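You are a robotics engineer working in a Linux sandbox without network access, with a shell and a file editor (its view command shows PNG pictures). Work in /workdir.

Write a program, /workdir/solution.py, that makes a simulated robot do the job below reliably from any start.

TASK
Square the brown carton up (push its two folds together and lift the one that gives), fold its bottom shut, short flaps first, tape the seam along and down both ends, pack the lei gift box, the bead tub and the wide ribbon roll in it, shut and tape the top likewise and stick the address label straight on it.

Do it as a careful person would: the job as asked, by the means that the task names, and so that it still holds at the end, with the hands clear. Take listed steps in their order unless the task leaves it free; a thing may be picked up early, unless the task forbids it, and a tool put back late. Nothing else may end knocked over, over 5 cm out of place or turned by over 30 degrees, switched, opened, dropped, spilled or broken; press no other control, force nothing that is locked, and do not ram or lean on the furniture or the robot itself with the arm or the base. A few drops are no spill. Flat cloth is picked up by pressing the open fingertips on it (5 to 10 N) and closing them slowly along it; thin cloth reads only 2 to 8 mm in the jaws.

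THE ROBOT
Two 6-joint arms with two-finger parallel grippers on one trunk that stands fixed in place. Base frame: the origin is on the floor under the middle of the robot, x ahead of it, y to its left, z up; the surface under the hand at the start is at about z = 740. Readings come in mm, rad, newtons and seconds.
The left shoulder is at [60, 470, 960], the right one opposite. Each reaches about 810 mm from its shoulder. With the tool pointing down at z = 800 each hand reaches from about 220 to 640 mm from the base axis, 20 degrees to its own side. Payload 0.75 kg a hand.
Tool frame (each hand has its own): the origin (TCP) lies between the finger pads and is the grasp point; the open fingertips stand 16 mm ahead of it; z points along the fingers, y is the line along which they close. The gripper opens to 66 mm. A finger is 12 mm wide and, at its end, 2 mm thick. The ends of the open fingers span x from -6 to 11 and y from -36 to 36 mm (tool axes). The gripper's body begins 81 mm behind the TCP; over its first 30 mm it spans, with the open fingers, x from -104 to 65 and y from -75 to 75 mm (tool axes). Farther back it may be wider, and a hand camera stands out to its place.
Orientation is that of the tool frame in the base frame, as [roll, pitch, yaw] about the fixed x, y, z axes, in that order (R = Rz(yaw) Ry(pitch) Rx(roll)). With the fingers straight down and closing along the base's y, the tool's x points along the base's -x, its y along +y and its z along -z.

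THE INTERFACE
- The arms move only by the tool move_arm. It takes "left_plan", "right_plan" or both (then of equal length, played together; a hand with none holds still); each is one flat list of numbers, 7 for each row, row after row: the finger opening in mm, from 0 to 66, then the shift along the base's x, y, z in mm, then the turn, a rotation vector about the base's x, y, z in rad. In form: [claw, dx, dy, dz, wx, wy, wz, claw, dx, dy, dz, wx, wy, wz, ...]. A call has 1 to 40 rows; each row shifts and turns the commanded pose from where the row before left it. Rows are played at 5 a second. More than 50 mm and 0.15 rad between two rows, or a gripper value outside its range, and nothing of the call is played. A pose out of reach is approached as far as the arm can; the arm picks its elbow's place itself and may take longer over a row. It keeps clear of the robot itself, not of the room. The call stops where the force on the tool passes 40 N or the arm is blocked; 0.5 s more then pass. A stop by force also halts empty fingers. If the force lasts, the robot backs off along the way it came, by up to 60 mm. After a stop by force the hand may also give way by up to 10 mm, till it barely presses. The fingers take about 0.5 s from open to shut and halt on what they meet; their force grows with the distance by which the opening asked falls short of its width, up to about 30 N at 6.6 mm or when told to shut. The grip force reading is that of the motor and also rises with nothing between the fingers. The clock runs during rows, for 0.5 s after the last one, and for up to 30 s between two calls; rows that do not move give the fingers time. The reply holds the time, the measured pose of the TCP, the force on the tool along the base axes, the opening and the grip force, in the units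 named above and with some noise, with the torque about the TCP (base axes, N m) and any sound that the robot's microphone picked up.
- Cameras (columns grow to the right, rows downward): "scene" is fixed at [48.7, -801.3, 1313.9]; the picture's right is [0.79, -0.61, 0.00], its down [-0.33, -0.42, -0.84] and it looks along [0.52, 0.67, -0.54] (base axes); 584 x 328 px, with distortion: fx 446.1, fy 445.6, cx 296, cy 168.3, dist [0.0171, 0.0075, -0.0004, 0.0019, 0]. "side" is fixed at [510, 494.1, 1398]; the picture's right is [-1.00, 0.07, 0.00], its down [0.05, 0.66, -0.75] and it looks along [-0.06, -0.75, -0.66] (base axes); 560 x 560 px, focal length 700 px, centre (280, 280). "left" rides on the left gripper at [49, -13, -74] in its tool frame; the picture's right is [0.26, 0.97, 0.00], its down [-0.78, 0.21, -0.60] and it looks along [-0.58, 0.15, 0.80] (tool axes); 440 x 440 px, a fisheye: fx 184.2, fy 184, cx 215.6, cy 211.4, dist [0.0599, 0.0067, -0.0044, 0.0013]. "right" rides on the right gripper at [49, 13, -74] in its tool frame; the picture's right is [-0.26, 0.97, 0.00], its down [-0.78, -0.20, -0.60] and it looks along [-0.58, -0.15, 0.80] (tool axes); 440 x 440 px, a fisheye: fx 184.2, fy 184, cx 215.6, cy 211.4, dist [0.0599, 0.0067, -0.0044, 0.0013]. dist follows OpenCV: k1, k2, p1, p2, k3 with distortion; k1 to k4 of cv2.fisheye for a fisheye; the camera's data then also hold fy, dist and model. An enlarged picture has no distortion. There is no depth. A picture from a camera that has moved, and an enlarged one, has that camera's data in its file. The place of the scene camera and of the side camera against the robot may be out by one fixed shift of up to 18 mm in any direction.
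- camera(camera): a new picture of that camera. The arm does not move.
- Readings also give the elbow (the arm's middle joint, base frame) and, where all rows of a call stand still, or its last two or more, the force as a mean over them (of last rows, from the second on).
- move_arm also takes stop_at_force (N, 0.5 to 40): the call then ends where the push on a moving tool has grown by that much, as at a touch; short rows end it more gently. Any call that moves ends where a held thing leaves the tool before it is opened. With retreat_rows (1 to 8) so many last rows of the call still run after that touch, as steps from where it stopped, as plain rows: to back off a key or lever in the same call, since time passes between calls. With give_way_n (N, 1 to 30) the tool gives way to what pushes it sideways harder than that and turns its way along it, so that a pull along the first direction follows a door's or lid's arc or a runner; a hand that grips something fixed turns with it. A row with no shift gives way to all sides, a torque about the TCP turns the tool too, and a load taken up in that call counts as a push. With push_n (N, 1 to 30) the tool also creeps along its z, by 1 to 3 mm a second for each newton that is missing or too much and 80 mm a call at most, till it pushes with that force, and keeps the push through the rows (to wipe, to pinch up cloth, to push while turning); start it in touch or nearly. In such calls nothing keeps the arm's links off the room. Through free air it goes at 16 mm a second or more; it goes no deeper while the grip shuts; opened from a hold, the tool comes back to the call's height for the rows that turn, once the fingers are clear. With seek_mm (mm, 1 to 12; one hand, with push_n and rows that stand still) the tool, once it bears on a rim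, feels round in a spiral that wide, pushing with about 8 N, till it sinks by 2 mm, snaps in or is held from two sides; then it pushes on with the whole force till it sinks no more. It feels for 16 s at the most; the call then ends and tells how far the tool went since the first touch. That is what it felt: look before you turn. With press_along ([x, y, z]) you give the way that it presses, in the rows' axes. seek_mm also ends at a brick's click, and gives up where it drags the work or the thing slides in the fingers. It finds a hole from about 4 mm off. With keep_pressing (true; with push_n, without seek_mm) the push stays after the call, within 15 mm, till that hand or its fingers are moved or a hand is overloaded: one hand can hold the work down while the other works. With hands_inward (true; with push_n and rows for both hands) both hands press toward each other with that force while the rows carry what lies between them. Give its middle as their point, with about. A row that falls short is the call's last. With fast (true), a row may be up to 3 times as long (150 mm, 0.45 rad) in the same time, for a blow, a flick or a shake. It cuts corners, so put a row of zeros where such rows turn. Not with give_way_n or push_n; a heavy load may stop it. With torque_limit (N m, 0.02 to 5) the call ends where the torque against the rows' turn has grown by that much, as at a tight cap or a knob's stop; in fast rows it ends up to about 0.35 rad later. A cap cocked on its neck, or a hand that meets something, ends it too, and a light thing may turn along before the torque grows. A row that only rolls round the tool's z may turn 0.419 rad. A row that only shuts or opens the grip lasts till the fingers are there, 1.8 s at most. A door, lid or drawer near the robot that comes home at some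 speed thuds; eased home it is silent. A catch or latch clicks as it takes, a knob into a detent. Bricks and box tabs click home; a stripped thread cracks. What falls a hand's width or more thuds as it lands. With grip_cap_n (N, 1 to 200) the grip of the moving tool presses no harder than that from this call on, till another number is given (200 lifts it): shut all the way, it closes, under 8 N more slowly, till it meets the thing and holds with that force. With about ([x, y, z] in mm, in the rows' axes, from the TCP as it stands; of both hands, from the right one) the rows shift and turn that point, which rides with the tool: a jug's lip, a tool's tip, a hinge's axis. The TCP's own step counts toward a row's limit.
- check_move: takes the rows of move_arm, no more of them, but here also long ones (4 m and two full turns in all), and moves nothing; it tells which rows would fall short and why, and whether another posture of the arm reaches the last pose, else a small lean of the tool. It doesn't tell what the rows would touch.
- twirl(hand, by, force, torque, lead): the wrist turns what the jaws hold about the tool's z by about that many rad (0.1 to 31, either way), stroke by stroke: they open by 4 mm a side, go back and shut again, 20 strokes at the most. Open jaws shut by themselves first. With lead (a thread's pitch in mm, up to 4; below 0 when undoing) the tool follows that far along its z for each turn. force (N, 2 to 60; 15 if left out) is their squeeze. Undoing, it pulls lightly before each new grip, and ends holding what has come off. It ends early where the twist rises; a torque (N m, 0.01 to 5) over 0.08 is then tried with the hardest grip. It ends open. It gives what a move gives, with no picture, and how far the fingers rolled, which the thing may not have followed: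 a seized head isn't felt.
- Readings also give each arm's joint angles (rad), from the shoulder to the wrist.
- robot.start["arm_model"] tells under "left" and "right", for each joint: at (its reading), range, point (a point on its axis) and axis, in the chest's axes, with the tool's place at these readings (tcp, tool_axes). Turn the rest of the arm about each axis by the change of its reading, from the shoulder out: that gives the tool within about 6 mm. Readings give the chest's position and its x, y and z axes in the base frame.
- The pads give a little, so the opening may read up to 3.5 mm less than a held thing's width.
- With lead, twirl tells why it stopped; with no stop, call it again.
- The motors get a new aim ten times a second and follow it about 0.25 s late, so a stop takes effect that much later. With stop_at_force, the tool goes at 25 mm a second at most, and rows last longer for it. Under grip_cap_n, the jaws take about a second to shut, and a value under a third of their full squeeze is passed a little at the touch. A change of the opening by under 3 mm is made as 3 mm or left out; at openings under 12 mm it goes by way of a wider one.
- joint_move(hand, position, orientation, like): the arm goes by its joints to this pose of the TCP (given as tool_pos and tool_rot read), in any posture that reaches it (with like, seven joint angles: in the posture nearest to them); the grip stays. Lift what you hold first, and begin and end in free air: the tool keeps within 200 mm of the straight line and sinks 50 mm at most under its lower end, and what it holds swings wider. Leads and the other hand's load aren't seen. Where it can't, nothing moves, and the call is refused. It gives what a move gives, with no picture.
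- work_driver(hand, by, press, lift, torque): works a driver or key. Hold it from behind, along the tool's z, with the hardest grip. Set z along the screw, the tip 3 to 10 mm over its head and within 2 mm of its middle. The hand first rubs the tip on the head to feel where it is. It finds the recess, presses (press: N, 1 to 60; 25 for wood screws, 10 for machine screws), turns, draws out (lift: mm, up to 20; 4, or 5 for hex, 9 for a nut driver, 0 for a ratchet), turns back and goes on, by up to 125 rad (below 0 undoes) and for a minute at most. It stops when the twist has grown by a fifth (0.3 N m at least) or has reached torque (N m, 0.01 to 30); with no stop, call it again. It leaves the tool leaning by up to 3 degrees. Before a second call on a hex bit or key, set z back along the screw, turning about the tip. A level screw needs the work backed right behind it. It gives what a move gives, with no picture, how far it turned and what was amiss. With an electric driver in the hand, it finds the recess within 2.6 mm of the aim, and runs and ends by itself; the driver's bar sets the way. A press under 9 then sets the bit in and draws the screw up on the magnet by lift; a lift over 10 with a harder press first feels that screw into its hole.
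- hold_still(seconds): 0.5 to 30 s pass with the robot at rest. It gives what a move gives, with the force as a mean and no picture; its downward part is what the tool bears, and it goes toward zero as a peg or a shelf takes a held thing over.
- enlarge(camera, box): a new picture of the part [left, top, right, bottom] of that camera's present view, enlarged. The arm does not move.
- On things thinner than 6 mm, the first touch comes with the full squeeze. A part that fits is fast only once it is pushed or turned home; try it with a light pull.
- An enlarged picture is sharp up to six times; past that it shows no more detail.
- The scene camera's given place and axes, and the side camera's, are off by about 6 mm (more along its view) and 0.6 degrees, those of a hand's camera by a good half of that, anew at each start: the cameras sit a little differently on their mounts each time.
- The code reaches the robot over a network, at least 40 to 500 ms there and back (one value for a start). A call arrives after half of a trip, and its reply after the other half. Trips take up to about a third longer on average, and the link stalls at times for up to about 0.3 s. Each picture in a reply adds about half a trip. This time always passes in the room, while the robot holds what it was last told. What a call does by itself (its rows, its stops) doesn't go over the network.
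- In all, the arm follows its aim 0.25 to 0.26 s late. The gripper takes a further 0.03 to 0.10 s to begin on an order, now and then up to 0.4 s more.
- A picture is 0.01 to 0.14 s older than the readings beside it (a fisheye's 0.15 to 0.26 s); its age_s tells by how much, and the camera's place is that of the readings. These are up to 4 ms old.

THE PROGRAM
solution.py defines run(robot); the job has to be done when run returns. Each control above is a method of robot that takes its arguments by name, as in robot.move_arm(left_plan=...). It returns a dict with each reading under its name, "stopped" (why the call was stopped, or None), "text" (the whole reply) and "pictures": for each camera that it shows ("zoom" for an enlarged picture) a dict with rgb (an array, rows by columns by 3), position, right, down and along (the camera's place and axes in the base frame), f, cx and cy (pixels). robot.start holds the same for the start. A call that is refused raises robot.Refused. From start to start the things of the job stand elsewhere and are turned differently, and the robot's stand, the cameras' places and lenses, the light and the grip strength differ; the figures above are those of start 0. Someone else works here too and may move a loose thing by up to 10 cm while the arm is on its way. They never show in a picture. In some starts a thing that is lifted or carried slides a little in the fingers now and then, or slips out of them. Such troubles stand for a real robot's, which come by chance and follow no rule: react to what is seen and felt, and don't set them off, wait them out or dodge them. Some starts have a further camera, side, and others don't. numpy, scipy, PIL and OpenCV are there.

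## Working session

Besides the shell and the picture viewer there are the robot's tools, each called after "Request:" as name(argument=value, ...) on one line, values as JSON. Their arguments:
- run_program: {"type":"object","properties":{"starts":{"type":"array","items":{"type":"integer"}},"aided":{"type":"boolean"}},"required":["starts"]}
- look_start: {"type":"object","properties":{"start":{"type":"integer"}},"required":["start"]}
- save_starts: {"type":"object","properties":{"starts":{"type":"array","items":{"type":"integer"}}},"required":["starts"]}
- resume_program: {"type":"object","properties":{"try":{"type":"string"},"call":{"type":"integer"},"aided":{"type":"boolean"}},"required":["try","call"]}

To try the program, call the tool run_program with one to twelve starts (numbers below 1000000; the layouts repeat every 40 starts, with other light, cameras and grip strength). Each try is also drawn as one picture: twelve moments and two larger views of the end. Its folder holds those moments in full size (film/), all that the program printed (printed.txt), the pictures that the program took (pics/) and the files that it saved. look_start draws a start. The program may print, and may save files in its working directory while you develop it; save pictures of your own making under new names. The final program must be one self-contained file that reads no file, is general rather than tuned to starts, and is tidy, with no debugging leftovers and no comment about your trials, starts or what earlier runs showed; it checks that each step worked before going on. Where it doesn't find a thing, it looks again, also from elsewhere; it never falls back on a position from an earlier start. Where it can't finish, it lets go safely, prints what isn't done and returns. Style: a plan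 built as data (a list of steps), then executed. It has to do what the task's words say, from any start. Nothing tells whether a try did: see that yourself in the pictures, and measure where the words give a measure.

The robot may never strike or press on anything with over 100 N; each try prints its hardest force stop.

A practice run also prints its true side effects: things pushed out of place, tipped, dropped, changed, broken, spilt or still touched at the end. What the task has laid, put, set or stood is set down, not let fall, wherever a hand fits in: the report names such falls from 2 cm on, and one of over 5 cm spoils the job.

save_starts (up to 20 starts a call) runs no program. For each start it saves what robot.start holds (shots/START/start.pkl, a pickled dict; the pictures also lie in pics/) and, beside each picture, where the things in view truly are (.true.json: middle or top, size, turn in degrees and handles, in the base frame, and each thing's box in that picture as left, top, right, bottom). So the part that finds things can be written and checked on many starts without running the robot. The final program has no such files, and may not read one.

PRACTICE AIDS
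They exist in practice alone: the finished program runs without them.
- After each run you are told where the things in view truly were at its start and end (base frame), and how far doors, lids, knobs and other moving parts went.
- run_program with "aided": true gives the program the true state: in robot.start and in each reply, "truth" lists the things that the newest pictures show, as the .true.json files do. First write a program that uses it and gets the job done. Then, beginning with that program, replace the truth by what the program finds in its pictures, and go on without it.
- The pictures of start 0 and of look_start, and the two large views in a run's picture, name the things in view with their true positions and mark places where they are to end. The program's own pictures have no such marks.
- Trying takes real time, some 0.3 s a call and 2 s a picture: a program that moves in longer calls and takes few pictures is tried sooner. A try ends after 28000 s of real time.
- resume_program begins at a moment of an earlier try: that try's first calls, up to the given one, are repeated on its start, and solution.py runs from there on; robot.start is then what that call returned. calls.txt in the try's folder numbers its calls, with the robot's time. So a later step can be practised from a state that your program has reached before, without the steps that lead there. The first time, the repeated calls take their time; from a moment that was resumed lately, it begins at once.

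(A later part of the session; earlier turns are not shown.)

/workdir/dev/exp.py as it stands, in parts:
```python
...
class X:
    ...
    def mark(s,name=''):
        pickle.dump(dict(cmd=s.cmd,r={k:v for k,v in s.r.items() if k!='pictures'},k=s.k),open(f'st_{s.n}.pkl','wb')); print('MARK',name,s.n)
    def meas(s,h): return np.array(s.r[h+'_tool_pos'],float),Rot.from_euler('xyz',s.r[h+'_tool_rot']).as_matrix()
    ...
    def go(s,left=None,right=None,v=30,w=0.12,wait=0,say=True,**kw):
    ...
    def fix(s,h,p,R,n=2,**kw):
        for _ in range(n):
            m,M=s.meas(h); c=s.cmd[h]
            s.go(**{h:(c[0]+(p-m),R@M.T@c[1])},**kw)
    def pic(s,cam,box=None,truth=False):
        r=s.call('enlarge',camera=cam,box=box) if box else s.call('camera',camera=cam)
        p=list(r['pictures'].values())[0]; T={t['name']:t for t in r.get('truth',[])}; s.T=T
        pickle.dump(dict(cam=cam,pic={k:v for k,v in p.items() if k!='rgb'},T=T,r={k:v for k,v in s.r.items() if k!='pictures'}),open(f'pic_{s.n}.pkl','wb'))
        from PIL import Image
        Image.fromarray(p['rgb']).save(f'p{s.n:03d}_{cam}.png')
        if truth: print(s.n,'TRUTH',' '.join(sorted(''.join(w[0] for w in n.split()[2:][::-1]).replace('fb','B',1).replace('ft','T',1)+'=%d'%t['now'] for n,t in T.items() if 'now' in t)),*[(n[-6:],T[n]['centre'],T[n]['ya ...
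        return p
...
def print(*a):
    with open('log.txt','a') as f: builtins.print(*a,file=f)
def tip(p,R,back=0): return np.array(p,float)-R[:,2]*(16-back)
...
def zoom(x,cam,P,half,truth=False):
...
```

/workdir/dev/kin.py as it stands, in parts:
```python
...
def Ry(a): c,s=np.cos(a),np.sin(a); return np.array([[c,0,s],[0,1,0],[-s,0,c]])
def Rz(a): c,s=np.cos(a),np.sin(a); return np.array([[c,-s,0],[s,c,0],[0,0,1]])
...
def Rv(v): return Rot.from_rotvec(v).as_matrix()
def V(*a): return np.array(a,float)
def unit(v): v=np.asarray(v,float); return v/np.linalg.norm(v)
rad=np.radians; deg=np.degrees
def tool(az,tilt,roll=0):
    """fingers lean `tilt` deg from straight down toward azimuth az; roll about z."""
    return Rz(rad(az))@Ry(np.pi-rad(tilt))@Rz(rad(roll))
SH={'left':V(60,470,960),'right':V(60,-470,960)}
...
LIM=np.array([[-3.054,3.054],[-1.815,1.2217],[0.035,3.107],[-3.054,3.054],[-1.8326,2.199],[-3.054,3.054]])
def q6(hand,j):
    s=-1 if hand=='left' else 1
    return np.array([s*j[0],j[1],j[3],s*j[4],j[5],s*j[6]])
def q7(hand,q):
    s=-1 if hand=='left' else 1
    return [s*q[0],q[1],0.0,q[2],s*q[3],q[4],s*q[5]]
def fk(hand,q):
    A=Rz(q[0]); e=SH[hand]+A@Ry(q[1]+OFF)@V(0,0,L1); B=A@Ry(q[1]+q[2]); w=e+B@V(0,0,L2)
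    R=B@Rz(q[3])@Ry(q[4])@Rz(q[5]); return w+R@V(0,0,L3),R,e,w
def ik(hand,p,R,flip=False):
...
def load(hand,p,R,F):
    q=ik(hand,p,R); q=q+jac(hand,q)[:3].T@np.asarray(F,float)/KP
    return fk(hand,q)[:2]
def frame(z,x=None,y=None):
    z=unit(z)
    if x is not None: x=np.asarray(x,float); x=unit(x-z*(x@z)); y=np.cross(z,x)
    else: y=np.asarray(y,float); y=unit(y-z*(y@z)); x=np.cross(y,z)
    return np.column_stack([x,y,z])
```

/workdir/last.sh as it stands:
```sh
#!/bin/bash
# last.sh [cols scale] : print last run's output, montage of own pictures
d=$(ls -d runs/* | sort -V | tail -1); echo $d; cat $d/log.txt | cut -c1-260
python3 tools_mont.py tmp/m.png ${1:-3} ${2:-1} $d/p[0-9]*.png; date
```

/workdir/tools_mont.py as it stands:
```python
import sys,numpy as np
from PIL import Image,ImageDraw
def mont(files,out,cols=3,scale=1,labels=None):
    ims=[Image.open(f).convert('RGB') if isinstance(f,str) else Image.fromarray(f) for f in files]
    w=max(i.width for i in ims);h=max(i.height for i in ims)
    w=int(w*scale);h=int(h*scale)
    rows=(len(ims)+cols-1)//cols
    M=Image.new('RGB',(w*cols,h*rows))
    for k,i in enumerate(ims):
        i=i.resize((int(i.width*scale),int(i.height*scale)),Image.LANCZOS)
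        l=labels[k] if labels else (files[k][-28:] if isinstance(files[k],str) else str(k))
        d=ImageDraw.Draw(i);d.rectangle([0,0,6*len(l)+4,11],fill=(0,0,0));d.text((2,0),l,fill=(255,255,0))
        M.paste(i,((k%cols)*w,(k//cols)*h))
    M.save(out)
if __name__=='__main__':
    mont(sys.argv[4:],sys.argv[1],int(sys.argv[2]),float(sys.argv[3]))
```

View /workdir/tmp/m.png

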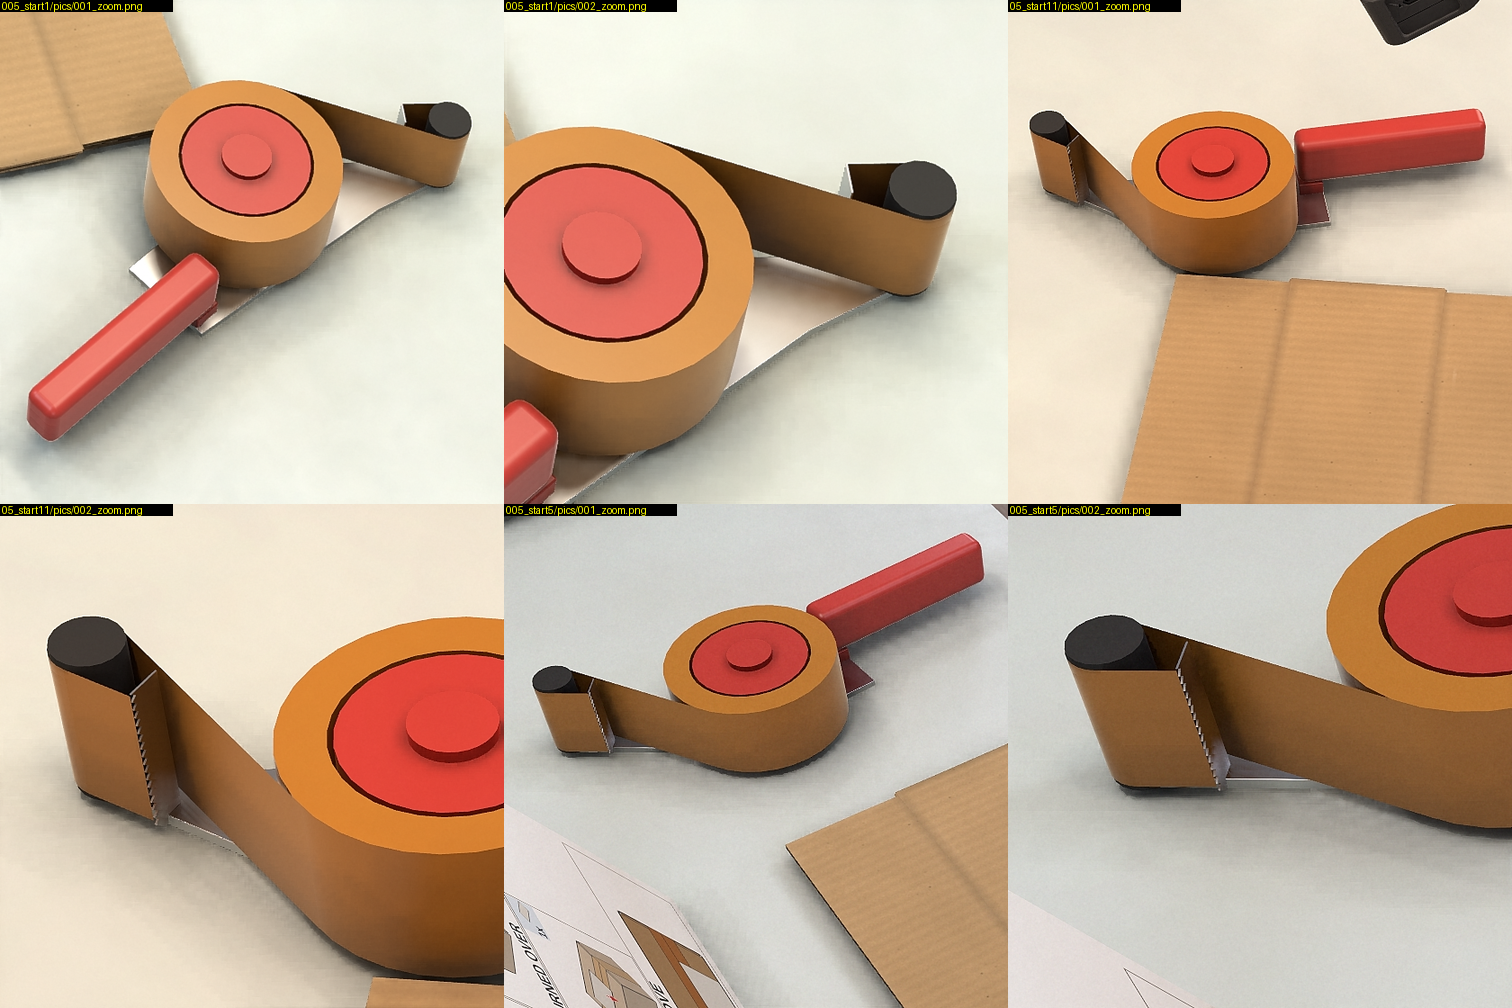

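```bash
cd /workdir && cat >> dev/exp.py <<'EOF'
def qnow(x,h):
    qm=q6(h,x.r[h+'_joint angles']); c=x.cmd[h]
    C=[q for q in (ik(h,c[0],c[1],f) for f in (0,1)) if q is not None]
    return min(C,key=lambda q:np.abs(q-qm).sum()) if C else qm
def jpath(x,h,p,R,flip=False,g=None,q0=None):
    a=qnow(x,h) if q0 is None else q0; b=ik(h,np.array(p,float),R,flip)
    assert b is not None and (b>LIM[:,0]).all() and (b<LIM[:,1]).all(),('ik',b)
    n=int(np.ceil(np.abs(b-a).max()/0.07))+1
    return [(*fk(h,a+(b-a)*(i+1)/n),g) for i in range(n)]
def joints(x,h): print(h,'q',deg(q6(h,x.r[h+'_joint angles'])),'cmd',deg(qnow(x,h)))
EOF
cat > solution.py <<'EOF'
import sys; sys.path.insert(0,'/workdir/dev')
from exp import *
GR=V(-45,-17,0); RO=V(141.5,-50.5,0)
def gun(roller,az,lean):
    z=-Rz(rad(az))[:,0]; m=Rz(rad(az))[:,1]
    G=frame(z,x=V(0,0,-1)*np.cos(rad(lean))-m*np.sin(rad(lean)))
    return (V(*roller)+G@(GR-RO),G@np.diag([-1,1,-1]))
def run(robot):
    x=X(robot)
    x.go(right=(V(430,-480,930),tool(0,0),66)); x.pic('right',truth=True)
    g=x.T['red tape gun']; G=Rz(rad(g['yaw'])); p=V(*g['centre'])+G@V(-42,-17,-4); R=tool(g['yaw'],0)
    x.go(right=(p+V(0,0,50),R,50)); x.fix('right',p+V(0,0,50),R,1); x.go(right=(x.cmd['right'][0]-V(0,0,50),),v=15)
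    x.go(right=(None,None,0),wait=3); c=x.cmd['right'][0]
    x.go(right=(c+V(0,0,230),),v=20); x.mark()
    x.go(right=jpath(x,'right',*gun((520,-470,860),0,0),True)); joints(x,'right'); x.pic('right',truth=True); x.pic('scene',truth=True)
    RL=tool(-60,45,0)
    x.go(left=(tip(V(400,-40,800),RL),RL,0),right=gun((470,-340,800),0,0)); joints(x,'right')
    x.go(left=(tip(V(400,-40,738),RL),),v=10)
    x.pic('side',truth=True); x.pic('left'); x.mark()
    print(x.T.keys())
EOF
```

```text
(no output)
```

Request:
run_program(starts=[37], aided=true)

```text
start 37: the program crashed; ended at 13 s after 7 calls; force stops 0; side effects: order gun is still touched; picture: runs/018_start37/film.png
truly, at the start (base frame, mm): brown carton middle [450.0, -117.0, 742.0], turned -90.0 degrees; lei gift box middle [335.0, 249.0, 763.0], turned 91.0 degrees; brown carton inside top [406.0, -117.0, 818.0], turned -90.0 degrees; bead tub middle [410.0, 205.0, 767.0], turned 89.0 degrees; wide ribbon roll middle [411.0, 287.0, 764.0], turned 79.0 degrees; address label middle [535.0, 173.0, 815.0], turned -70.0 degrees; brown carton left bottom flap middle [365.0, -82.0, 748.0], turned to 0.0 degrees (shut 90.0, open 0.0); brown carton front bottom flap middle [361.0, -117.0, 742.0], turned to 0.0 degrees (shut 90.0, open 0.0); brown carton left wall middle [450.0, -81.0, 748.0], turned to 2.0 degrees (shut 90.0, open 0.0); order tray middle [375.0, 248.0, 746.0], turned 89.0 degrees; brown carton back bottom flap middle [362.0, -267.0, 751.0], turned to 0.0 degrees (shut 90.0, open 0.0); brown carton left top flap middle [535.0, -81.0, 748.0], turned to 0.0 degrees (shut 90.0, open 0.0); label feeder middle [559.0, 182.0, 777.0], turned -70.0 degrees; brown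 carton front top flap middle [539.0, -116.0, 742.0], turned to 0.0 degrees (shut 90.0, open 0.0); brown carton back wall middle [451.0, -266.0, 751.0], turned to 178.0 degrees (shut 90.0, open 0.0); brown carton right bottom flap middle [366.0, -302.0, 744.0], turned to -0.0 degrees (shut 90.0, open 0.0)
truly, at the end (base frame, mm): brown carton middle [450.0, -117.0, 742.0], turned -90.0 degrees; lei gift box middle [335.0, 249.0, 763.0], turned 91.0 degrees; brown carton inside top [406.0, -117.0, 818.0], turned -90.0 degrees; bead tub middle [410.0, 205.0, 767.0], turned 89.0 degrees; wide ribbon roll middle [411.0, 287.0, 764.0], turned 79.0 degrees; address label middle [535.0, 173.0, 815.0], turned -70.0 degrees; red tape gun middle [438.0, -463.0, 972.0], turned 1.0 degrees; brown carton right bottom flap middle [366.0, -302.0, 744.0], turned to -0.0 degrees (shut 90.0, open 0.0); order tray middle [375.0, 248.0, 746.0], turned 89.0 degrees; brown carton back bottom flap middle [362.0, -267.0, 751.0], turned to 0.0 degrees (shut 90.0, open 0.0); brown carton back wall middle [451.0, -266.0, 751.0], turned to 178.0 degrees (shut 90.0, open 0.0); label feeder middle [559.0, 182.0, 777.0], turned -70.0 degrees; brown carton right top flap middle [536.0, -301.0, 744.0], turned to -0.0 degrees (shut 90.0, open 0.0); brown carton back top flap middle [540.0, -266.0, 751.0], turned to 0.0 degrees (shut 90.0, open 0.0); brown carton left bottom flap middle [365.0, -82.0, 748.0], turned to 0.0 degrees (shut 90.0, open 0.0); brown carton left wall middle [450.0, -81.0, 748.0], turned to 2.0 degrees (shut 90.0, open 0.0)
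truly, parts that move: brown carton left bottom flap turns from 90 (shut) to 0 (open) degrees: 0 at the start, 0 to 0 on the way, 0 at the end; brown carton front bottom flap turns from 90 (shut) to 0 (open) degrees: 0 at the start, 0 to 0 on the way, 0 at the end; brown carton left wall turns from 90 (shut) to 0 (open) degrees: 2 at the start, 2 to 2 on the way, 2 at the end; brown carton back bottom flap turns from 90 (shut) to 0 (open) degrees: 0 at the start, 0 to 0 on the way, 0 at the end; brown carton left top flap turns from 90 (shut) to 0 (open) degrees: 0 at the start, 0 to 0 on the way, 0 at the end; brown carton front top flap turns from 90 (shut) to 0 (open) degrees: 0 at the start, 0 to 0 on the way, 0 at the end; brown carton back wall turns from 90 (shut) to 0 (open) degrees: 178 at the start, 178 to 178 on the way, 178 at the end; brown carton right bottom flap turns from 90 (shut) to 0 (open) degrees: -0 at the start, -0 to -0 on the way, -0 at the end
Traceback (most recent call last):
  File "solution.py", line 15, in run
    x.go(right=jpath(x,'right',*gun((520,-470,860),0,0),True)); joints(x,'right'); x.pic('right',truth=True); x.pic('scene',truth=True)
    ~~~~^^^^^^^^^^^^^^^^^^^^^^^^^^^^^^^^^^^^^^^^^^^^^^^^^^^^^^
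  File "/workdir/dev/exp.py", line 40, in go
    r=s.call('move_arm',**{h+'_plan':[float(a) for row in RW[h][i:i+40] for a in row] for h in P},**kw)
                                      ~~~~~^^^
TypeError: only length-1 arrays can be converted to Python scalars
```

```bash
cd /workdir && ./last.sh 3 0.9
```

```text
runs/018_start37
1 t4 r p[ 424.6 -480.6  935.1] e[-5.4 -0.6  5.1] er[ 1.   0.4 -0. ] F[-2.6 -0.5  0.2] w66.0 g0.1
2 TRUTH Bb=0 Bl=0 Br=0 Tb=0 Tr=0 wb=178 wr=2 ('carton', [450.0, -117.0, 742.0], -90.0, 0) ('pe gun', [438.0, -466.0, 769.0], 0.0, 0)
3 t6 r p[ 395.9 -482.3  823.6] e[-0.1  0.7  8.6] er[ 0.9 -0.3  0.2] F[0.8 0.  1.1] w50.0 g0.1
4 t6 r p[ 396.  -484.4  815.7] e[-0.1 -0.7  9.3] er[ 1.2 -0.5 -0.3] F[0.7 0.9 0.9] w50.0 g0.1
5 t8 r p[ 395.1 -485.1  765.4] e[-1.  -1.4  9. ] er[ 1.1 -0.5 -0.3] F[ 0.7 -0.1  1.6] w50.0 g0.0
6 t10 r p[ 395.2 -484.   764.9] e[-0.9 -0.3  8.5] er[ 1.2 -0.5  0.5] F[-0.1 -0.1  5. ] w21.8 g32.5
7 t13 r p[ 392.5 -483.   980.7] e[-3.6  0.7 -5.7] er[ 1.2  2.  -0. ] F[ 0.3  0.2 -7.2] w21.6 g32.5
MARK  7
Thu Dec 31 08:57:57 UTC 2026
```

View /workdir/tmp/m.png

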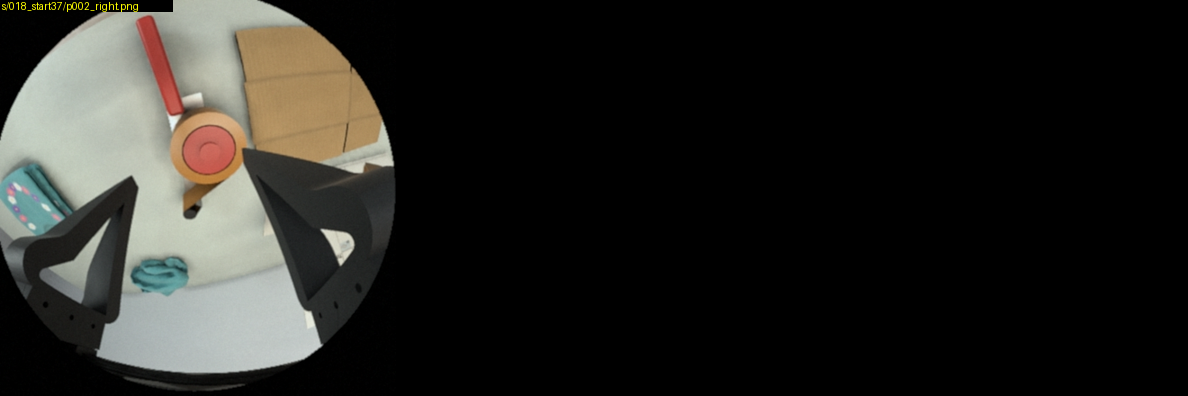

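```bash
cd /workdir && sed -i 's/return \[(\*fk(h,a+(b-a)\*(i+1)\/n),g)/return [(*fk(h,a+(b-a)*(i+1)\/n)[:2],g)/' dev/exp.py && cat > dev/mock.py <<'EOF'
"""dry run of solution.py on a kinematic stand-in: catches code errors, reach and joint limits"""
import sys,os,pickle,glob,runpy,re
sys.path.insert(0,'/workdir/dev')
from kin import *
src=open('/workdir/solution.py').read()
class Mock:
    class Refused(Exception): pass
    def __init__(s):
        m=re.search(r"X\(robot,\('(\w+)',(\d+)\)",src); st=sys.argv[1] if len(sys.argv)>1 else '37'
        s.start=pickle.load(open(f'/workdir/shots/{st}/start.pkl','rb')); s.pics=s.start['pictures']; s.r=dict(s.start); s.n=0
        s.T={}
        for f in sorted(glob.glob('/workdir/runs/018_start37/pic_*.pkl')): s.T.update(pickle.load(open(f,'rb'))['T'])
        s.cmd={h:[V(*s.r[h+'_tool_pos']),Rot.from_euler('xyz',s.r[h+'_tool_rot']).as_matrix()] for h in SH}
        if m:
            d=pickle.load(open(f'/workdir/runs/{m[1]}/st_{m[2]}.pkl','rb')); s.r=dict(d['r']); s.cmd={h:list(d['cmd'][h][:2]) for h in SH}; s.n=int(m[2])
            for f in sorted(glob.glob(f'/workdir/runs/{m[1]}/pic_*.pkl'),key=lambda f:int(f.split('_')[-1][:-4])):
                if int(f.split('_')[-1][:-4])<=s.n: s.T.update(pickle.load(open(f,'rb'))['T'])
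        s.q={h:q6(h,s.r[h+'_joint angles']) for h in SH}
    def move_arm(s,left_plan=None,right_plan=None,**k):
        s.n+=1
        for h,pl in (('left',left_plan),('right',right_plan)):
            if pl is None: continue
            bad=set()
            for row in np.reshape(pl,(-1,7)):
                assert np.linalg.norm(row[1:4])<=50 and np.linalg.norm(row[4:])<=0.15 or k.get('fast')
                c=s.cmd[h]; c[0]=c[0]+row[1:4]; c[1]=Rv(row[4:])@c[1]
                C=[q for q in (ik(h,*c,f) for f in (0,1)) if q is not None]
                if not C: bad.add('reach'); continue
                q=min(C,key=lambda q:np.abs(q-s.q[h]).sum())
                if np.abs(q-s.q[h]).max()>0.6: bad.add('jump')
                if ((q<LIM[:,0])|(q>LIM[:,1])).any(): bad.add('limit%s'%np.where((q<LIM[:,0])|(q>LIM[:,1]))[0])
                s.q[h]=q
            if bad: print('call',s.n,h,bad,np.round(deg(s.q[h])))
            s.r[h+'_tool_pos']=list(c[0]); s.r[h+'_tool_rot']=list(Rot.from_matrix(c[1]).as_euler('xyz')); s.r[h+'_joint angles']=q7(h,s.q[h]); s.r[h+'_width']=row[0]
        s.r['stopped']=None
        for h in SH: s.r[h+'_mean force']=[0,0,0]
        return dict(s.r)
    def hold_still(s,**k): s.n+=1; return dict(s.r)
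    def camera(s,camera): s.n+=1; return dict(pictures={camera:s.pics[camera]},truth=list(s.T.values()))
    def enlarge(s,camera,box): s.n+=1; return dict(pictures={'zoom':s.pics[camera]},truth=list(s.T.values()))
os.makedirs('/tmp/mock',exist_ok=True); os.chdir('/tmp/mock')
runpy.run_path('/workdir/solution.py')['run'](Mock()); print('mock ok')
EOF
python3 dev/mock.py
```

```text
call 12 left {'jump'} [-55.  40.  92. -47.   5.  50.]
call 12 right {'jump', 'limit[5]'} [ 25.   6. 146.  27. -65. 168.]
mock ok/workdir/dev/exp.py:40: UserWarning: Gimbal lock detected. Setting third angle to zero since it is not possible to uniquely determine all angles.
  r=s.call('move_arm',**{h+'_plan':[float(a) for row in RW[h][i:i+40] for a in row] for h in P},**kw)
```

```bash
cd /workdir && sed -i 's/^import sys,os,pickle/import warnings; warnings.simplefilter("ignore")\nimport sys,os,pickle/' dev/mock.py && cat > dev/g.py <<'EOF'
from exp import *
GR=V(-43,-17,0); RO=V(141.5,-50.5,0)
def gun(roller,az,lean,sag=0):
    z=-Rz(rad(az))[:,0]; m=Rz(rad(az))[:,1]
    G=frame(z,x=V(0,0,-1)*np.cos(rad(lean))-m*np.sin(rad(lean)))
    return (V(*roller)+G@(GR-RO),G@Ry(-rad(sag))@np.diag([-1,1,-1]))
EOF
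cat > solution.py <<'EOF'
import sys; sys.path.insert(0,'/workdir/dev')
from g import *
def run(robot):
    x=X(robot,('018_start37',7))
    x.pic('right',truth=True); print(x.T['red tape gun'])
    x.go(right=(V(420,-450,1100),))
    x.go(right=jpath(x,'right',*gun((470,-340,900),0,0,20),False)); joints(x,'right'); x.pic('right',truth=True); x.pic('scene',truth=True)
    RL=tool(-60,45,0)
    x.go(left=jpath(x,'left',tip(V(400,-40,800),RL),RL,g=0)); x.go(right=gun((470,-340,800),0,0,20)); joints(x,'right')
    x.go(left=(tip(V(400,-40,738),RL),),v=10)
    x.pic('side',truth=True); x.pic('left'); x.mark()
    print(x.T['red tape gun'])
EOF
python3 dev/mock.py
```

```text
mock ok
```

Request:
resume_program(try="018_start37", call=7, aided=true)

```text
start 37: the program ran to its end; ended at 36 s after 11 calls; force stops 0; side effects: order carton left is still touched; order gun is still touched; picture: runs/019_start37/film.png
truly, at the start (base frame, mm): brown carton middle [450.0, -117.0, 742.0], turned -90.0 degrees; lei gift box middle [335.0, 249.0, 763.0], turned 91.0 degrees; brown carton inside top [406.0, -117.0, 818.0], turned -90.0 degrees; bead tub middle [410.0, 205.0, 767.0], turned 89.0 degrees; wide ribbon roll middle [411.0, 287.0, 764.0], turned 79.0 degrees; address label middle [535.0, 173.0, 815.0], turned -70.0 degrees; brown carton left bottom flap middle [365.0, -82.0, 748.0], turned to 0.0 degrees (shut 90.0, open 0.0); brown carton front bottom flap middle [361.0, -117.0, 742.0], turned to 0.0 degrees (shut 90.0, open 0.0); brown carton left wall middle [450.0, -81.0, 748.0], turned to 2.0 degrees (shut 90.0, open 0.0); order tray middle [375.0, 248.0, 746.0], turned 89.0 degrees; brown carton back bottom flap middle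 [362.0, -267.0, 751.0], turned to 0.0 degrees (shut 90.0, open 0.0); brown carton left top flap middle [535.0, -81.0, 748.0], turned to 0.0 degrees (shut 90.0, open 0.0); label feeder middle [559.0, 182.0, 777.0], turned -70.0 degrees; brown carton front top flap middle [539.0, -116.0, 742.0], turned to 0.0 degrees (shut 90.0, open 0.0); brown carton back wall middle [451.0, -266.0, 751.0], turned to 178.0 degrees (shut 90.0, open 0.0); brown carton right bottom flap middle [366.0, -302.0, 744.0], turned to -0.0 degrees (shut 90.0, open 0.0)
truly, at the end (base frame, mm): brown carton middle [453.0, -123.0, 742.0], turned -90.0 degrees; lei gift box middle [335.0, 249.0, 763.0], turned 91.0 degrees; brown carton inside top [409.0, -123.0, 818.0], turned -90.0 degrees; bead tub middle [410.0, 205.0, 767.0], turned 89.0 degrees; wide ribbon roll middle [411.0, 287.0, 764.0], turned 79.0 degrees; address label middle [535.0, 173.0, 815.0], turned -70.0 degrees; red tape gun middle [453.0, -403.0, 936.0], turned 163.0 degrees; brown carton left bottom flap middle [368.0, -88.0, 748.0], turned to 0.0 degrees (shut 90.0, open 0.0); brown carton left wall middle [453.0, -88.0, 748.0], turned to 2.0 degrees (shut 90.0, open 0.0); brown carton front bottom flap middle [365.0, -123.0, 742.0], turned to 0.0 degrees (shut 90.0, open 0.0); brown carton left top flap middle [538.0, -88.0, 748.0], turned to 0.0 degrees (shut 90.0, open 0.0); brown carton front top flap middle [542.0, -123.0, 742.0], turned to 0.0 degrees (shut 90.0, open 0.0); brown carton right wall middle [454.0, -308.0, 744.0], turned to 2.0 degrees (shut 90.0, open 0.0); label feeder middle [559.0, 182.0, 777.0], turned -70.0 degrees; brown carton back bottom flap middle [365.0, -273.0, 751.0], turned to 0.0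 degrees (shut 90.0, open 0.0); brown carton back wall middle [454.0, -273.0, 751.0], turned to 178.0 degrees (shut 90.0, open 0.0)
truly, parts that move: brown carton left bottom flap turns from 90 (shut) to 0 (open) degrees: 0 at the start, 0 to 0 on the way, 0 at the end; brown carton front bottom flap turns from 90 (shut) to 0 (open) degrees: 0 at the start, 0 to 0 on the way, 0 at the end; brown carton left wall turns from 90 (shut) to 0 (open) degrees: 2 at the start, 2 to 2 on the way, 2 at the end; brown carton back bottom flap turns from 90 (shut) to 0 (open) degrees: 0 at the start, 0 to 0 on the way, 0 at the end; brown carton left top flap turns from 90 (shut) to 0 (open) degrees: 0 at the start, 0 to 0 on the way, 0 at the end; brown carton front top flap turns from 90 (shut) to 0 (open) degrees: 0 at the start, 0 to 0 on the way, 0 at the end; brown carton back wall turns from 90 (shut) to 0 (open) degrees: 178 at the start, 178 to 178 on the way, 178 at the end; brown carton right bottom flap turns from 90 (shut) to 0 (open) degrees: -0 at the start, -0 to -0 on the way, -0 at the end
```

```bash
cd /workdir && ./last.sh 3 0.9
```

```text
runs/019_start37
8 TRUTH Bb=0 Bl=0 Br=0 Tb=0 Tr=0 wb=178 wr=2 ('carton', [450.0, -117.0, 742.0], -90.0, 0) ('pe gun', [438.0, -463.0, 972.0], 1.0, 19)
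{'name': 'red tape gun', 'centre': [438.0, -463.0, 972.0], 'size': [307.0, 125.0, 58.0], 'yaw': 1.0, 'tilt': 19, 'foot_top_z': [892.0, 1051.0], 'handles': [[349.0, -482.0, 1000.0]]}
9 t15 r p[ 419.  -451.4 1100. ] e[-1.  -1.4  0. ] er[ 1.   0.7 -0.1] F[-3.5 -0.3 -6.3] w21.6 g32.3
11 t25 r p[ 472.4 -375.7 1078.6] e[ 2.4 -2.2 -5.9] er[-0.1  2.8 -1.9] F[ 3.4  1.8 -4.9] w21.6 g32.2
right q [ 23.8 -16.9 128.  -81.3  24.  -89.1] cmd [ 23.5 -18.1 129.8 -90.1  22.  -81.4]
12 TRUTH Bb=0 Bl=0 Br=0 Tb=0 Tr=0 wb=178 wr=2 ('carton', [450.0, -117.0, 742.0], -90.0, 0) ('pe gun', [459.0, -397.0, 1030.0], 160.0, 84)
13 TRUTH Bb=0 Bl=0 Br=0 Tb=0 Tr=0 wb=178 wr=2 ('carton', [450.0, -117.0, 742.0], -90.0, 0) ('pe gun', [459.0, -397.0, 1030.0], 160.0, 84)
14 t32 l p[393.8 -29.  814.1] e[-0.5  1.2  2.8] er[-0.3  0.1 -1.2] F[0.9 0.  0.8] w0.0 g25.7
15 t33 r p[ 467.9 -375.7  987.9] e[-2.1 -2.2  3.4] er[ 0.3  2.  -1.5] F[ 1.2 -1.3 -2.2] w21.6 g31.8
right q [  24.    -7.1  139.5 -125.9   29.4  -39.9] cmd [  23.5   -5.7  140.5 -134.3   31.5  -32.7]
16 t35 l p[396.8 -31.4 764.2] e[ 2.5 -1.2 14.9] er[-1.2 -0.5 -0.7] F[-3.5  5.5 13.3] w0.0 g24.7
17 TRUTH Bb=0 Bf=0 Bl=0 Tf=0 Tl=0 wb=178 wl=2 wr=2 ('carton', [453.0, -123.0, 742.0], -90.0, 0) ('pe gun', [453.0, -403.0, 936.0], 162.0, 84)
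MARK  18
{'name': 'red tape gun', 'centre': [453.0, -403.0, 936.0], 'size': [307.0, 125.0, 58.0], 'yaw': 163.0, 'tilt': 84, 'foot_top_z': [779.0, 1093.0], 'handles': [[463.0, -388.0, 1030.0]]}
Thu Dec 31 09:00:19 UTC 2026
```

View /workdir/tmp/m.png

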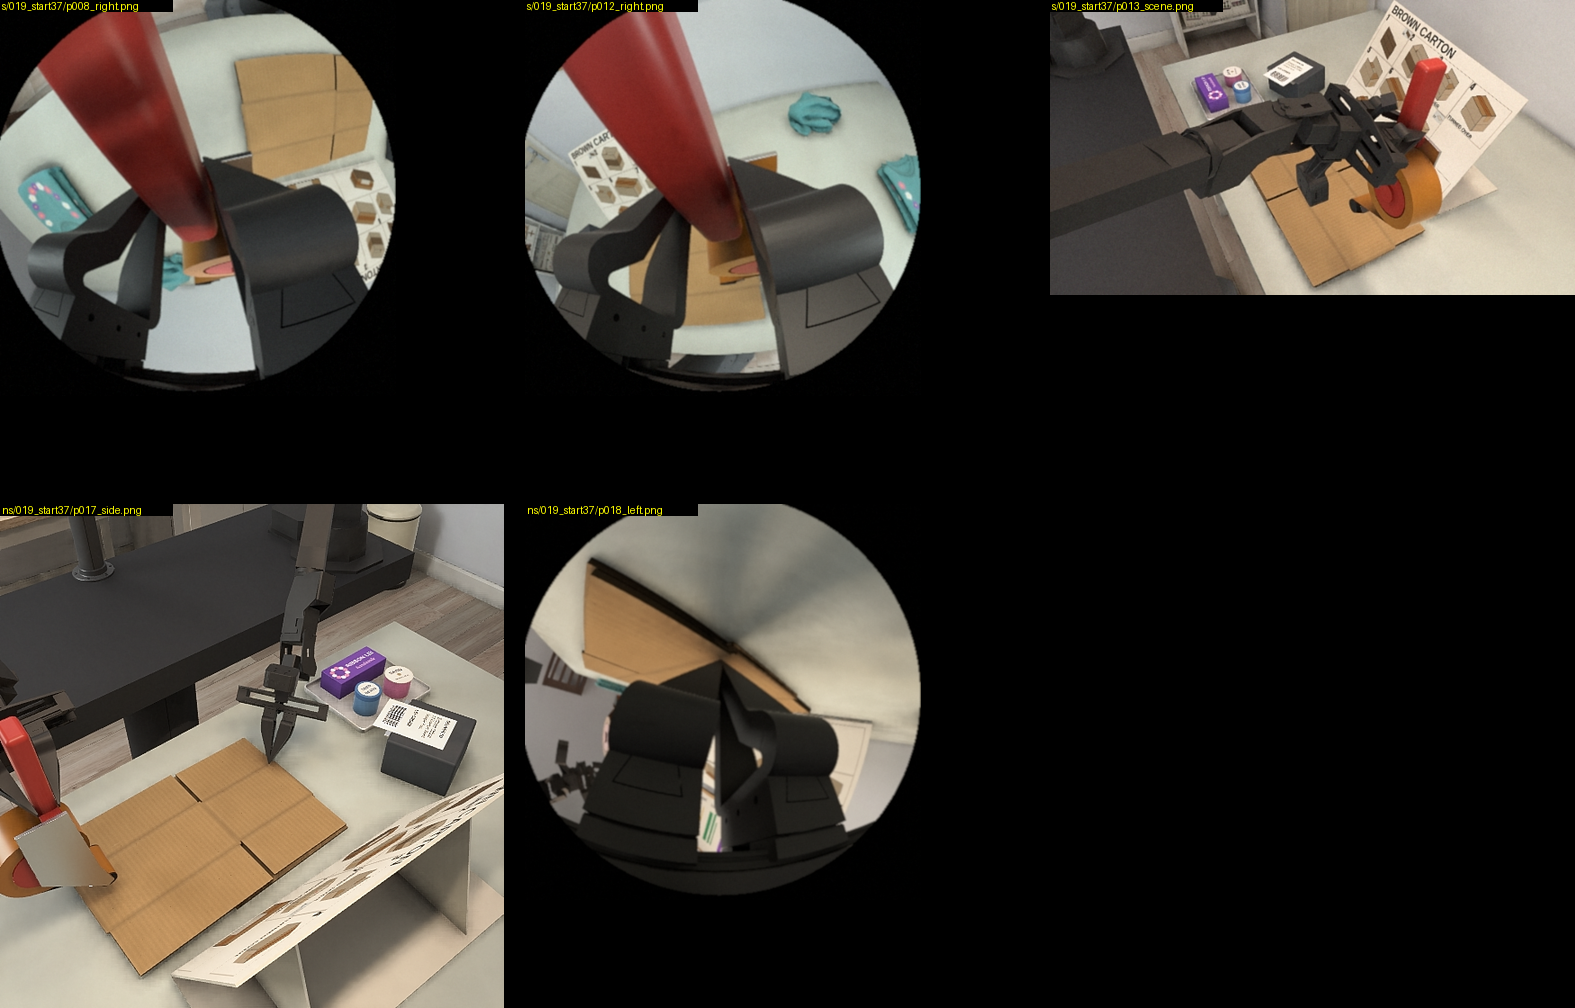

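```bash
cd /workdir && cat >> dev/g.py <<'EOF'
def gtruth(x):
    g=x.T.get('red tape gun')
    if g: print('   gun',g['centre'],'h',g['handles'][0],'tilt',g['tilt'],'z',g.get('foot_top_z'))
EOF
cat > solution.py <<'EOF'
import sys; sys.path.insert(0,'/workdir/dev')
from g import *
def run(robot):
    x=X(robot,('019_start37',18))
    def mv(y,z,lean,v=8,pic=True):
        r=x.go(right=gun((470,y,z),0,lean,20),v=v,w=0.06,wait=2); print('   T',[float(a) for a in r['right_torque']],r['text'][-120:].split('\n')[-1] if 'chest' not in r['text'].split('\n')[-1] else '')
        if pic: zoom(x,'side',V(450,y-20,790),110); gtruth(x)
    mv(-340,800,40,pic=False)
    mv(-340,745,40); x.mark()
    mv(-290,745,40)
    mv(-240,745,40,pic=False)
    mv(-190,745,40); x.mark()
    for l in (20,0,-20): mv(-190,752,l,pic=l==-20)
    mv(-190,752,-35,pic=False)
    mv(-190,755,-45)
    mv(-185,765,-55)
    mv(-175,785,-65)
    mv(-160,820,-65)
    mv(-140,860,-40)
EOF
python3 dev/mock.py
```

```text
call 35 right {'jump', 'limit[3]'} [ 15.  32. 144. 178.  75.  57.]
call 37 right {'limit[3]'} [ 13.  38. 143. 175.  82.  66.]
call 39 right {'limit[3]'} [ 17.  29. 144. 178.  75.  67.]
call 41 right {'jump', 'limit[3]'} [  33.    1.  138. -148.   37.   21.]
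mock ok
```

Request:
resume_program(try="019_start37", call=18, aided=true)

```text
start 37: the program ran to its end; ended at 78 s after 24 calls; force stops 0; side effects: order carton left is still touched; order gun is still touched; picture: runs/020_start37/film.png
truly, at the start (base frame, mm): brown carton middle [450.0, -117.0, 742.0], turned -90.0 degrees; lei gift box middle [335.0, 249.0, 763.0], turned 91.0 degrees; brown carton inside top [406.0, -117.0, 818.0], turned -90.0 degrees; bead tub middle [410.0, 205.0, 767.0], turned 89.0 degrees; wide ribbon roll middle [411.0, 287.0, 764.0], turned 79.0 degrees; address label middle [535.0, 173.0, 815.0], turned -70.0 degrees; brown carton left bottom flap middle [365.0, -82.0, 748.0], turned to 0.0 degrees (shut 90.0, open 0.0); brown carton front bottom flap middle [361.0, -117.0, 742.0], turned to 0.0 degrees (shut 90.0, open 0.0); brown carton left wall middle [450.0, -81.0, 748.0], turned to 2.0 degrees (shut 90.0, open 0.0); order tray middle [375.0, 248.0, 746.0], turned 89.0 degrees; brown carton back bottom flap middle [362.0, -267.0, 751.0], turned to 0.0 degrees (shut 90.0, open 0.0); brown carton left top flap middle [535.0, -81.0, 748.0], turned to 0.0 degrees (shut 90.0, open 0.0); label feeder middle [559.0, 182.0, 777.0], turned -70.0 degrees; brown carton front top flap middle [539.0, -116.0, 742.0], turned to 0.0 degrees (shut 90.0, open 0.0); brown carton back wall middle [451.0, -266.0, 751.0], turned to 178.0 degrees (shut 90.0, open 0.0); brown carton right bottom flap middle [366.0, -302.0, 744.0], turned to -0.0 degrees (shut 90.0, open 0.0)
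truly, at the end (base frame, mm): brown carton middle [454.0, -125.0, 742.0], turned -90.0 degrees; lei gift box middle [335.0, 249.0, 763.0], turned 91.0 degrees; brown carton inside top [410.0, -125.0, 818.0], turned -90.0 degrees; bead tub middle [410.0, 205.0, 767.0], turned 89.0 degrees; wide ribbon roll middle [411.0, 287.0, 764.0], turned 79.0 degrees; address label middle [535.0, 173.0, 815.0], turned -70.0 degrees; red tape gun middle [433.0, -285.0, 946.0], turned 145.0 degrees; brown carton left bottom flap middle [369.0, -90.0, 748.0], turned to 0.0 degrees (shut 90.0, open 0.0); brown carton left wall middle [454.0, -89.0, 748.0], turned to 2.0 degrees (shut 90.0, open 0.0); brown carton front bottom flap middle [365.0, -125.0, 742.0], turned to 0.1 degrees (shut 90.0, open 0.0); brown carton left top flap middle [539.0, -89.0, 748.0], turned to 0.0 degrees (shut 90.0, open 0.0); brown carton front top flap middle [543.0, -124.0, 742.0], turned to 0.0 degrees (shut 90.0, open 0.0); brown carton back wall middle [455.0, -274.0, 751.0], turned to 178.0 degrees (shut 90.0, open 0.0); brown carton right wall middle [455.0, -310.0, 744.0], turned to 2.0 degrees (shut 90.0, open 0.0); brown carton back top flap middle [543.0, -274.0, 751.0], turned to 0.0 degrees (shut 90.0, open 0.0); brown carton back bottom flap middle [366.0, -275.0, 751.0], turned to 0.4 degrees (shut 90.0, open 0.0)
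truly, parts that move: brown carton left bottom flap turns from 90 (shut) to 0 (open) degrees: 0 at the start, 0 to 0 on the way, 0 at the end; brown carton front bottom flap turns from 90 (shut) to 0 (open) degrees: 0 at the start, 0 to 0.1 on the way, 0.1 at the end; brown carton left wall turns from 90 (shut) to 0 (open) degrees: 2 at the start, 2 to 2 on the way, 2 at the end; brown carton back bottom flap turns from 90 (shut) to 0 (open) degrees: 0 at the start, 0 to 0.5 on the way, 0.4 at the end; brown carton left top flap turns from 90 (shut) to 0 (open) degrees: 0 at the start, 0 to 0 on the way, 0 at the end; brown carton front top flap turns from 90 (shut) to 0 (open) degrees: 0 at the start, 0 to 0 on the way, 0 at the end; brown carton back wall turns from 90 (shut) to 0 (open) degrees: 178 at the start, 178 to 178 on the way, 178 at the end; brown carton right bottom flap turns from 90 (shut) to 0 (open) degrees: -0 at the start, -0.1 to -0 on the way, -0 at the end
```

```bash
cd /workdir && ./last.sh 3 0.7
```

```text
runs/020_start37
19 t41 r p[ 467.3 -252.1  961.3] e[-2.7 -5.  -1.6] er[ 0.8  1.1 -1.9] F[-1.4 -2.6 -2.7] w21.6 g32.8
   T [0.26, -0.01, 0.11] 
20 t43 r p[ 470.9 -245.5  921. ] e[ 0.9  1.6 13.1] er[-5.1  0.6  0.5] F[1.4 1.1 7.6] w22.4 g32.9
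   T [-0.8, 0.19, 0.08] 
   gun [456.0, -306.0, 896.0] h [470.0, -225.0, 944.0] tilt 82 z [745.0, 1046.0]
MARK  22
23 t47 r p[ 470.1 -203.6  913.8] e[ 0.1 -6.5  5.9] er[-4.8  1.2 -0.3] F[-1.8 -3.5  5.8] w23.2 g33.2
   T [-0.8, 0.18, 0.18] 
   gun [454.0, -264.0, 891.0] h [472.0, -181.0, 934.0] tilt 79 z [745.0, 1038.0]
25 t50 r p[ 470.6 -153.2  912.7] e[ 0.6 -6.1  4.8] er[-4.8  1.1 -0.4] F[-2.2 -3.7  4.8] w23.2 g33.0
   T [-0.79, 0.19, 0.17] 
26 t53 r p[ 471.7 -104.5  912.5] e[ 1.7 -7.4  4.6] er[-5.   1.1 -0.4] F[-1.4 -4.4  5.5] w23.2 g33.5
   T [-0.81, 0.26, 0.13] 
   gun [457.0, -163.0, 890.0] h [477.0, -80.0, 931.0] tilt 77 z [745.0, 1035.0]
MARK  27
28 t56 r p[ 472.1 -161.4  941.6] e[ 2.1 -3.   4.8] er[-5.9  0.8  0.2] F[3.1 2.9 6.5] w23.8 g33.0
   T [-0.81, 0.15, 0.04] 
29 t59 r p[ 467.7 -225.5  928. ] e[-2.3 -2.  -8.5] er[-1.2  2.8 -1.4] F[ 2.1  3.7 -5.8] w21.8 g32.6
   T [0.12, -0.14, -0.12] 
30 t62 r p[ 466.8 -285.7  907.6] e[-3.2 -1.1 -6.3] er[-1.1  3.1 -0.7] F[ 2.5  2.6 -5.7] w21.8 g31.5
   T [0.12, -0.1, -0.06] 
   gun [435.0, -305.0, 865.0] h [486.0, -320.0, 943.0] tilt 58 z [709.0, 1021.0]
32 t65 r p[ 467.6 -324.   887.2] e[-2.4 -0.7  3.3] er[-1.3  2.4  0. ] F[ 0.6  0.4 -1.9] w21.6 g31.8
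   T [-0.07, -0.02, -0.01] 
33 t67 r p[ 473.1 -347.1  878.8] e[ 3.1 -3.  17. ] er[ 1.1  0.5 -0.8] F[-2.8 -1.6 16. ] w21.6 g31.6
   T [0.13, 1.2, 0.21] 
   gun [446.0, -352.0, 839.0] h [491.0, -403.0, 906.0] tilt 68 z [695.0, 984.0]
35 t69 r p[ 473.9 -351.6  876.8] e[ 3.9  3.7 33.4] er[-6.5  0.4 -1.7] F[-6.  -5.4 20.3] w21.6 g32.1
   T [0.18, 1.9, 0.54] 
   gun [447.0, -355.0, 838.0] h [491.0, -410.0, 902.0] tilt 69 z [697.0, 980.0]
37 t70 r p[ 474.2 -354.1  875.5] e[ 4.2  2.3 42.9] er[-13.5   0.2  -2.9] F[-5.7 -6.1 21.3] w21.6 g31.2
   T [0.16, 1.56, 0.43] 
   gun [448.0, -355.0, 837.0] h [491.0, -414.0, 899.0] tilt 70 z [699.0, 975.0]
39 t73 r p[ 465.7 -332.3  883.5] e[-4.3  9.1 15.9] er[-16.7   3.3  -0.4] F[ 2.9  0.  -8.7] w21.6 g31.3
   T [-0.07, -0.28, -0.02] 
   gun [438.0, -335.0, 845.0] h [485.0, -388.0, 909.0] tilt 67 z [703.0, 986.0]
41 t78 r p[ 465.6 -274.3  988.3] e[-4.4 10.   8.5] er[-17.1   3.4  -0.9] F[ 0.3  0.6 -7.6] w21.6 g31.8
   T [-0.06, -0.24, -0.03] 
   gun [433.0, -285.0, 946.0] h [485.0, -305.0, 1023.0] tilt 58 z [790.0, 1101.0]
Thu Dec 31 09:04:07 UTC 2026
```

View /workdir/tmp/m.png

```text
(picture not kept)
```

```bash
cd /workdir && cat >> dev/g.py <<'EOF'
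def gpose(x,h='right'):
    g=x.T['red tape gun']; c=V(*g['centre']); d=V(*g['handles'][0])-c; R=x.meas(h)[1]
    G=Rot.align_vectors([unit(d),R[:,1]],[unit([-94.5,-17,0]),[0,x.k.get('gs',1),0]],weights=[10,1])[0].as_matrix()
    print('   roller',c+G@RO,'axis',np.round(G[:,2],2).tolist(),'tilt',g['tilt'])
    return c,G
EOF
cat > solution.py <<'EOF'
import sys; sys.path.insert(0,'/workdir/dev')
from g import *
def run(robot):
    x=X(robot,('019_start37',18)); S=[14]
    def mv(X0,y,z,lean,v=8,pic=True,wait=2):
        r=x.go(right=gun((X0,y,z),0,lean,S[0]),v=v,w=0.06,wait=wait)
        if pic: zoom(x,'side',V(X0-10,y-20,780),90); return gpose(x)
    c,G=mv(470,-320,790,15); S[0]+=deg(np.arcsin(G[2,2]))*-1; print(S)
    mv(470,-320,785,15)
    mv(470,-320,750,15,wait=10); x.mark(); print(x.r['text'])
    mv(470,-290,750,15,v=3)
    mv(470,-250,750,15,v=3)
    mv(470,-250,790,15)
    mv(550,-320,790,15,pic=False)
    mv(550,-320,750,15,wait=10)
    mv(550,-260,750,15,v=3)
    mv(550,-260,790,15)
EOF
python3 dev/mock.py
```

```text
mock ok
```

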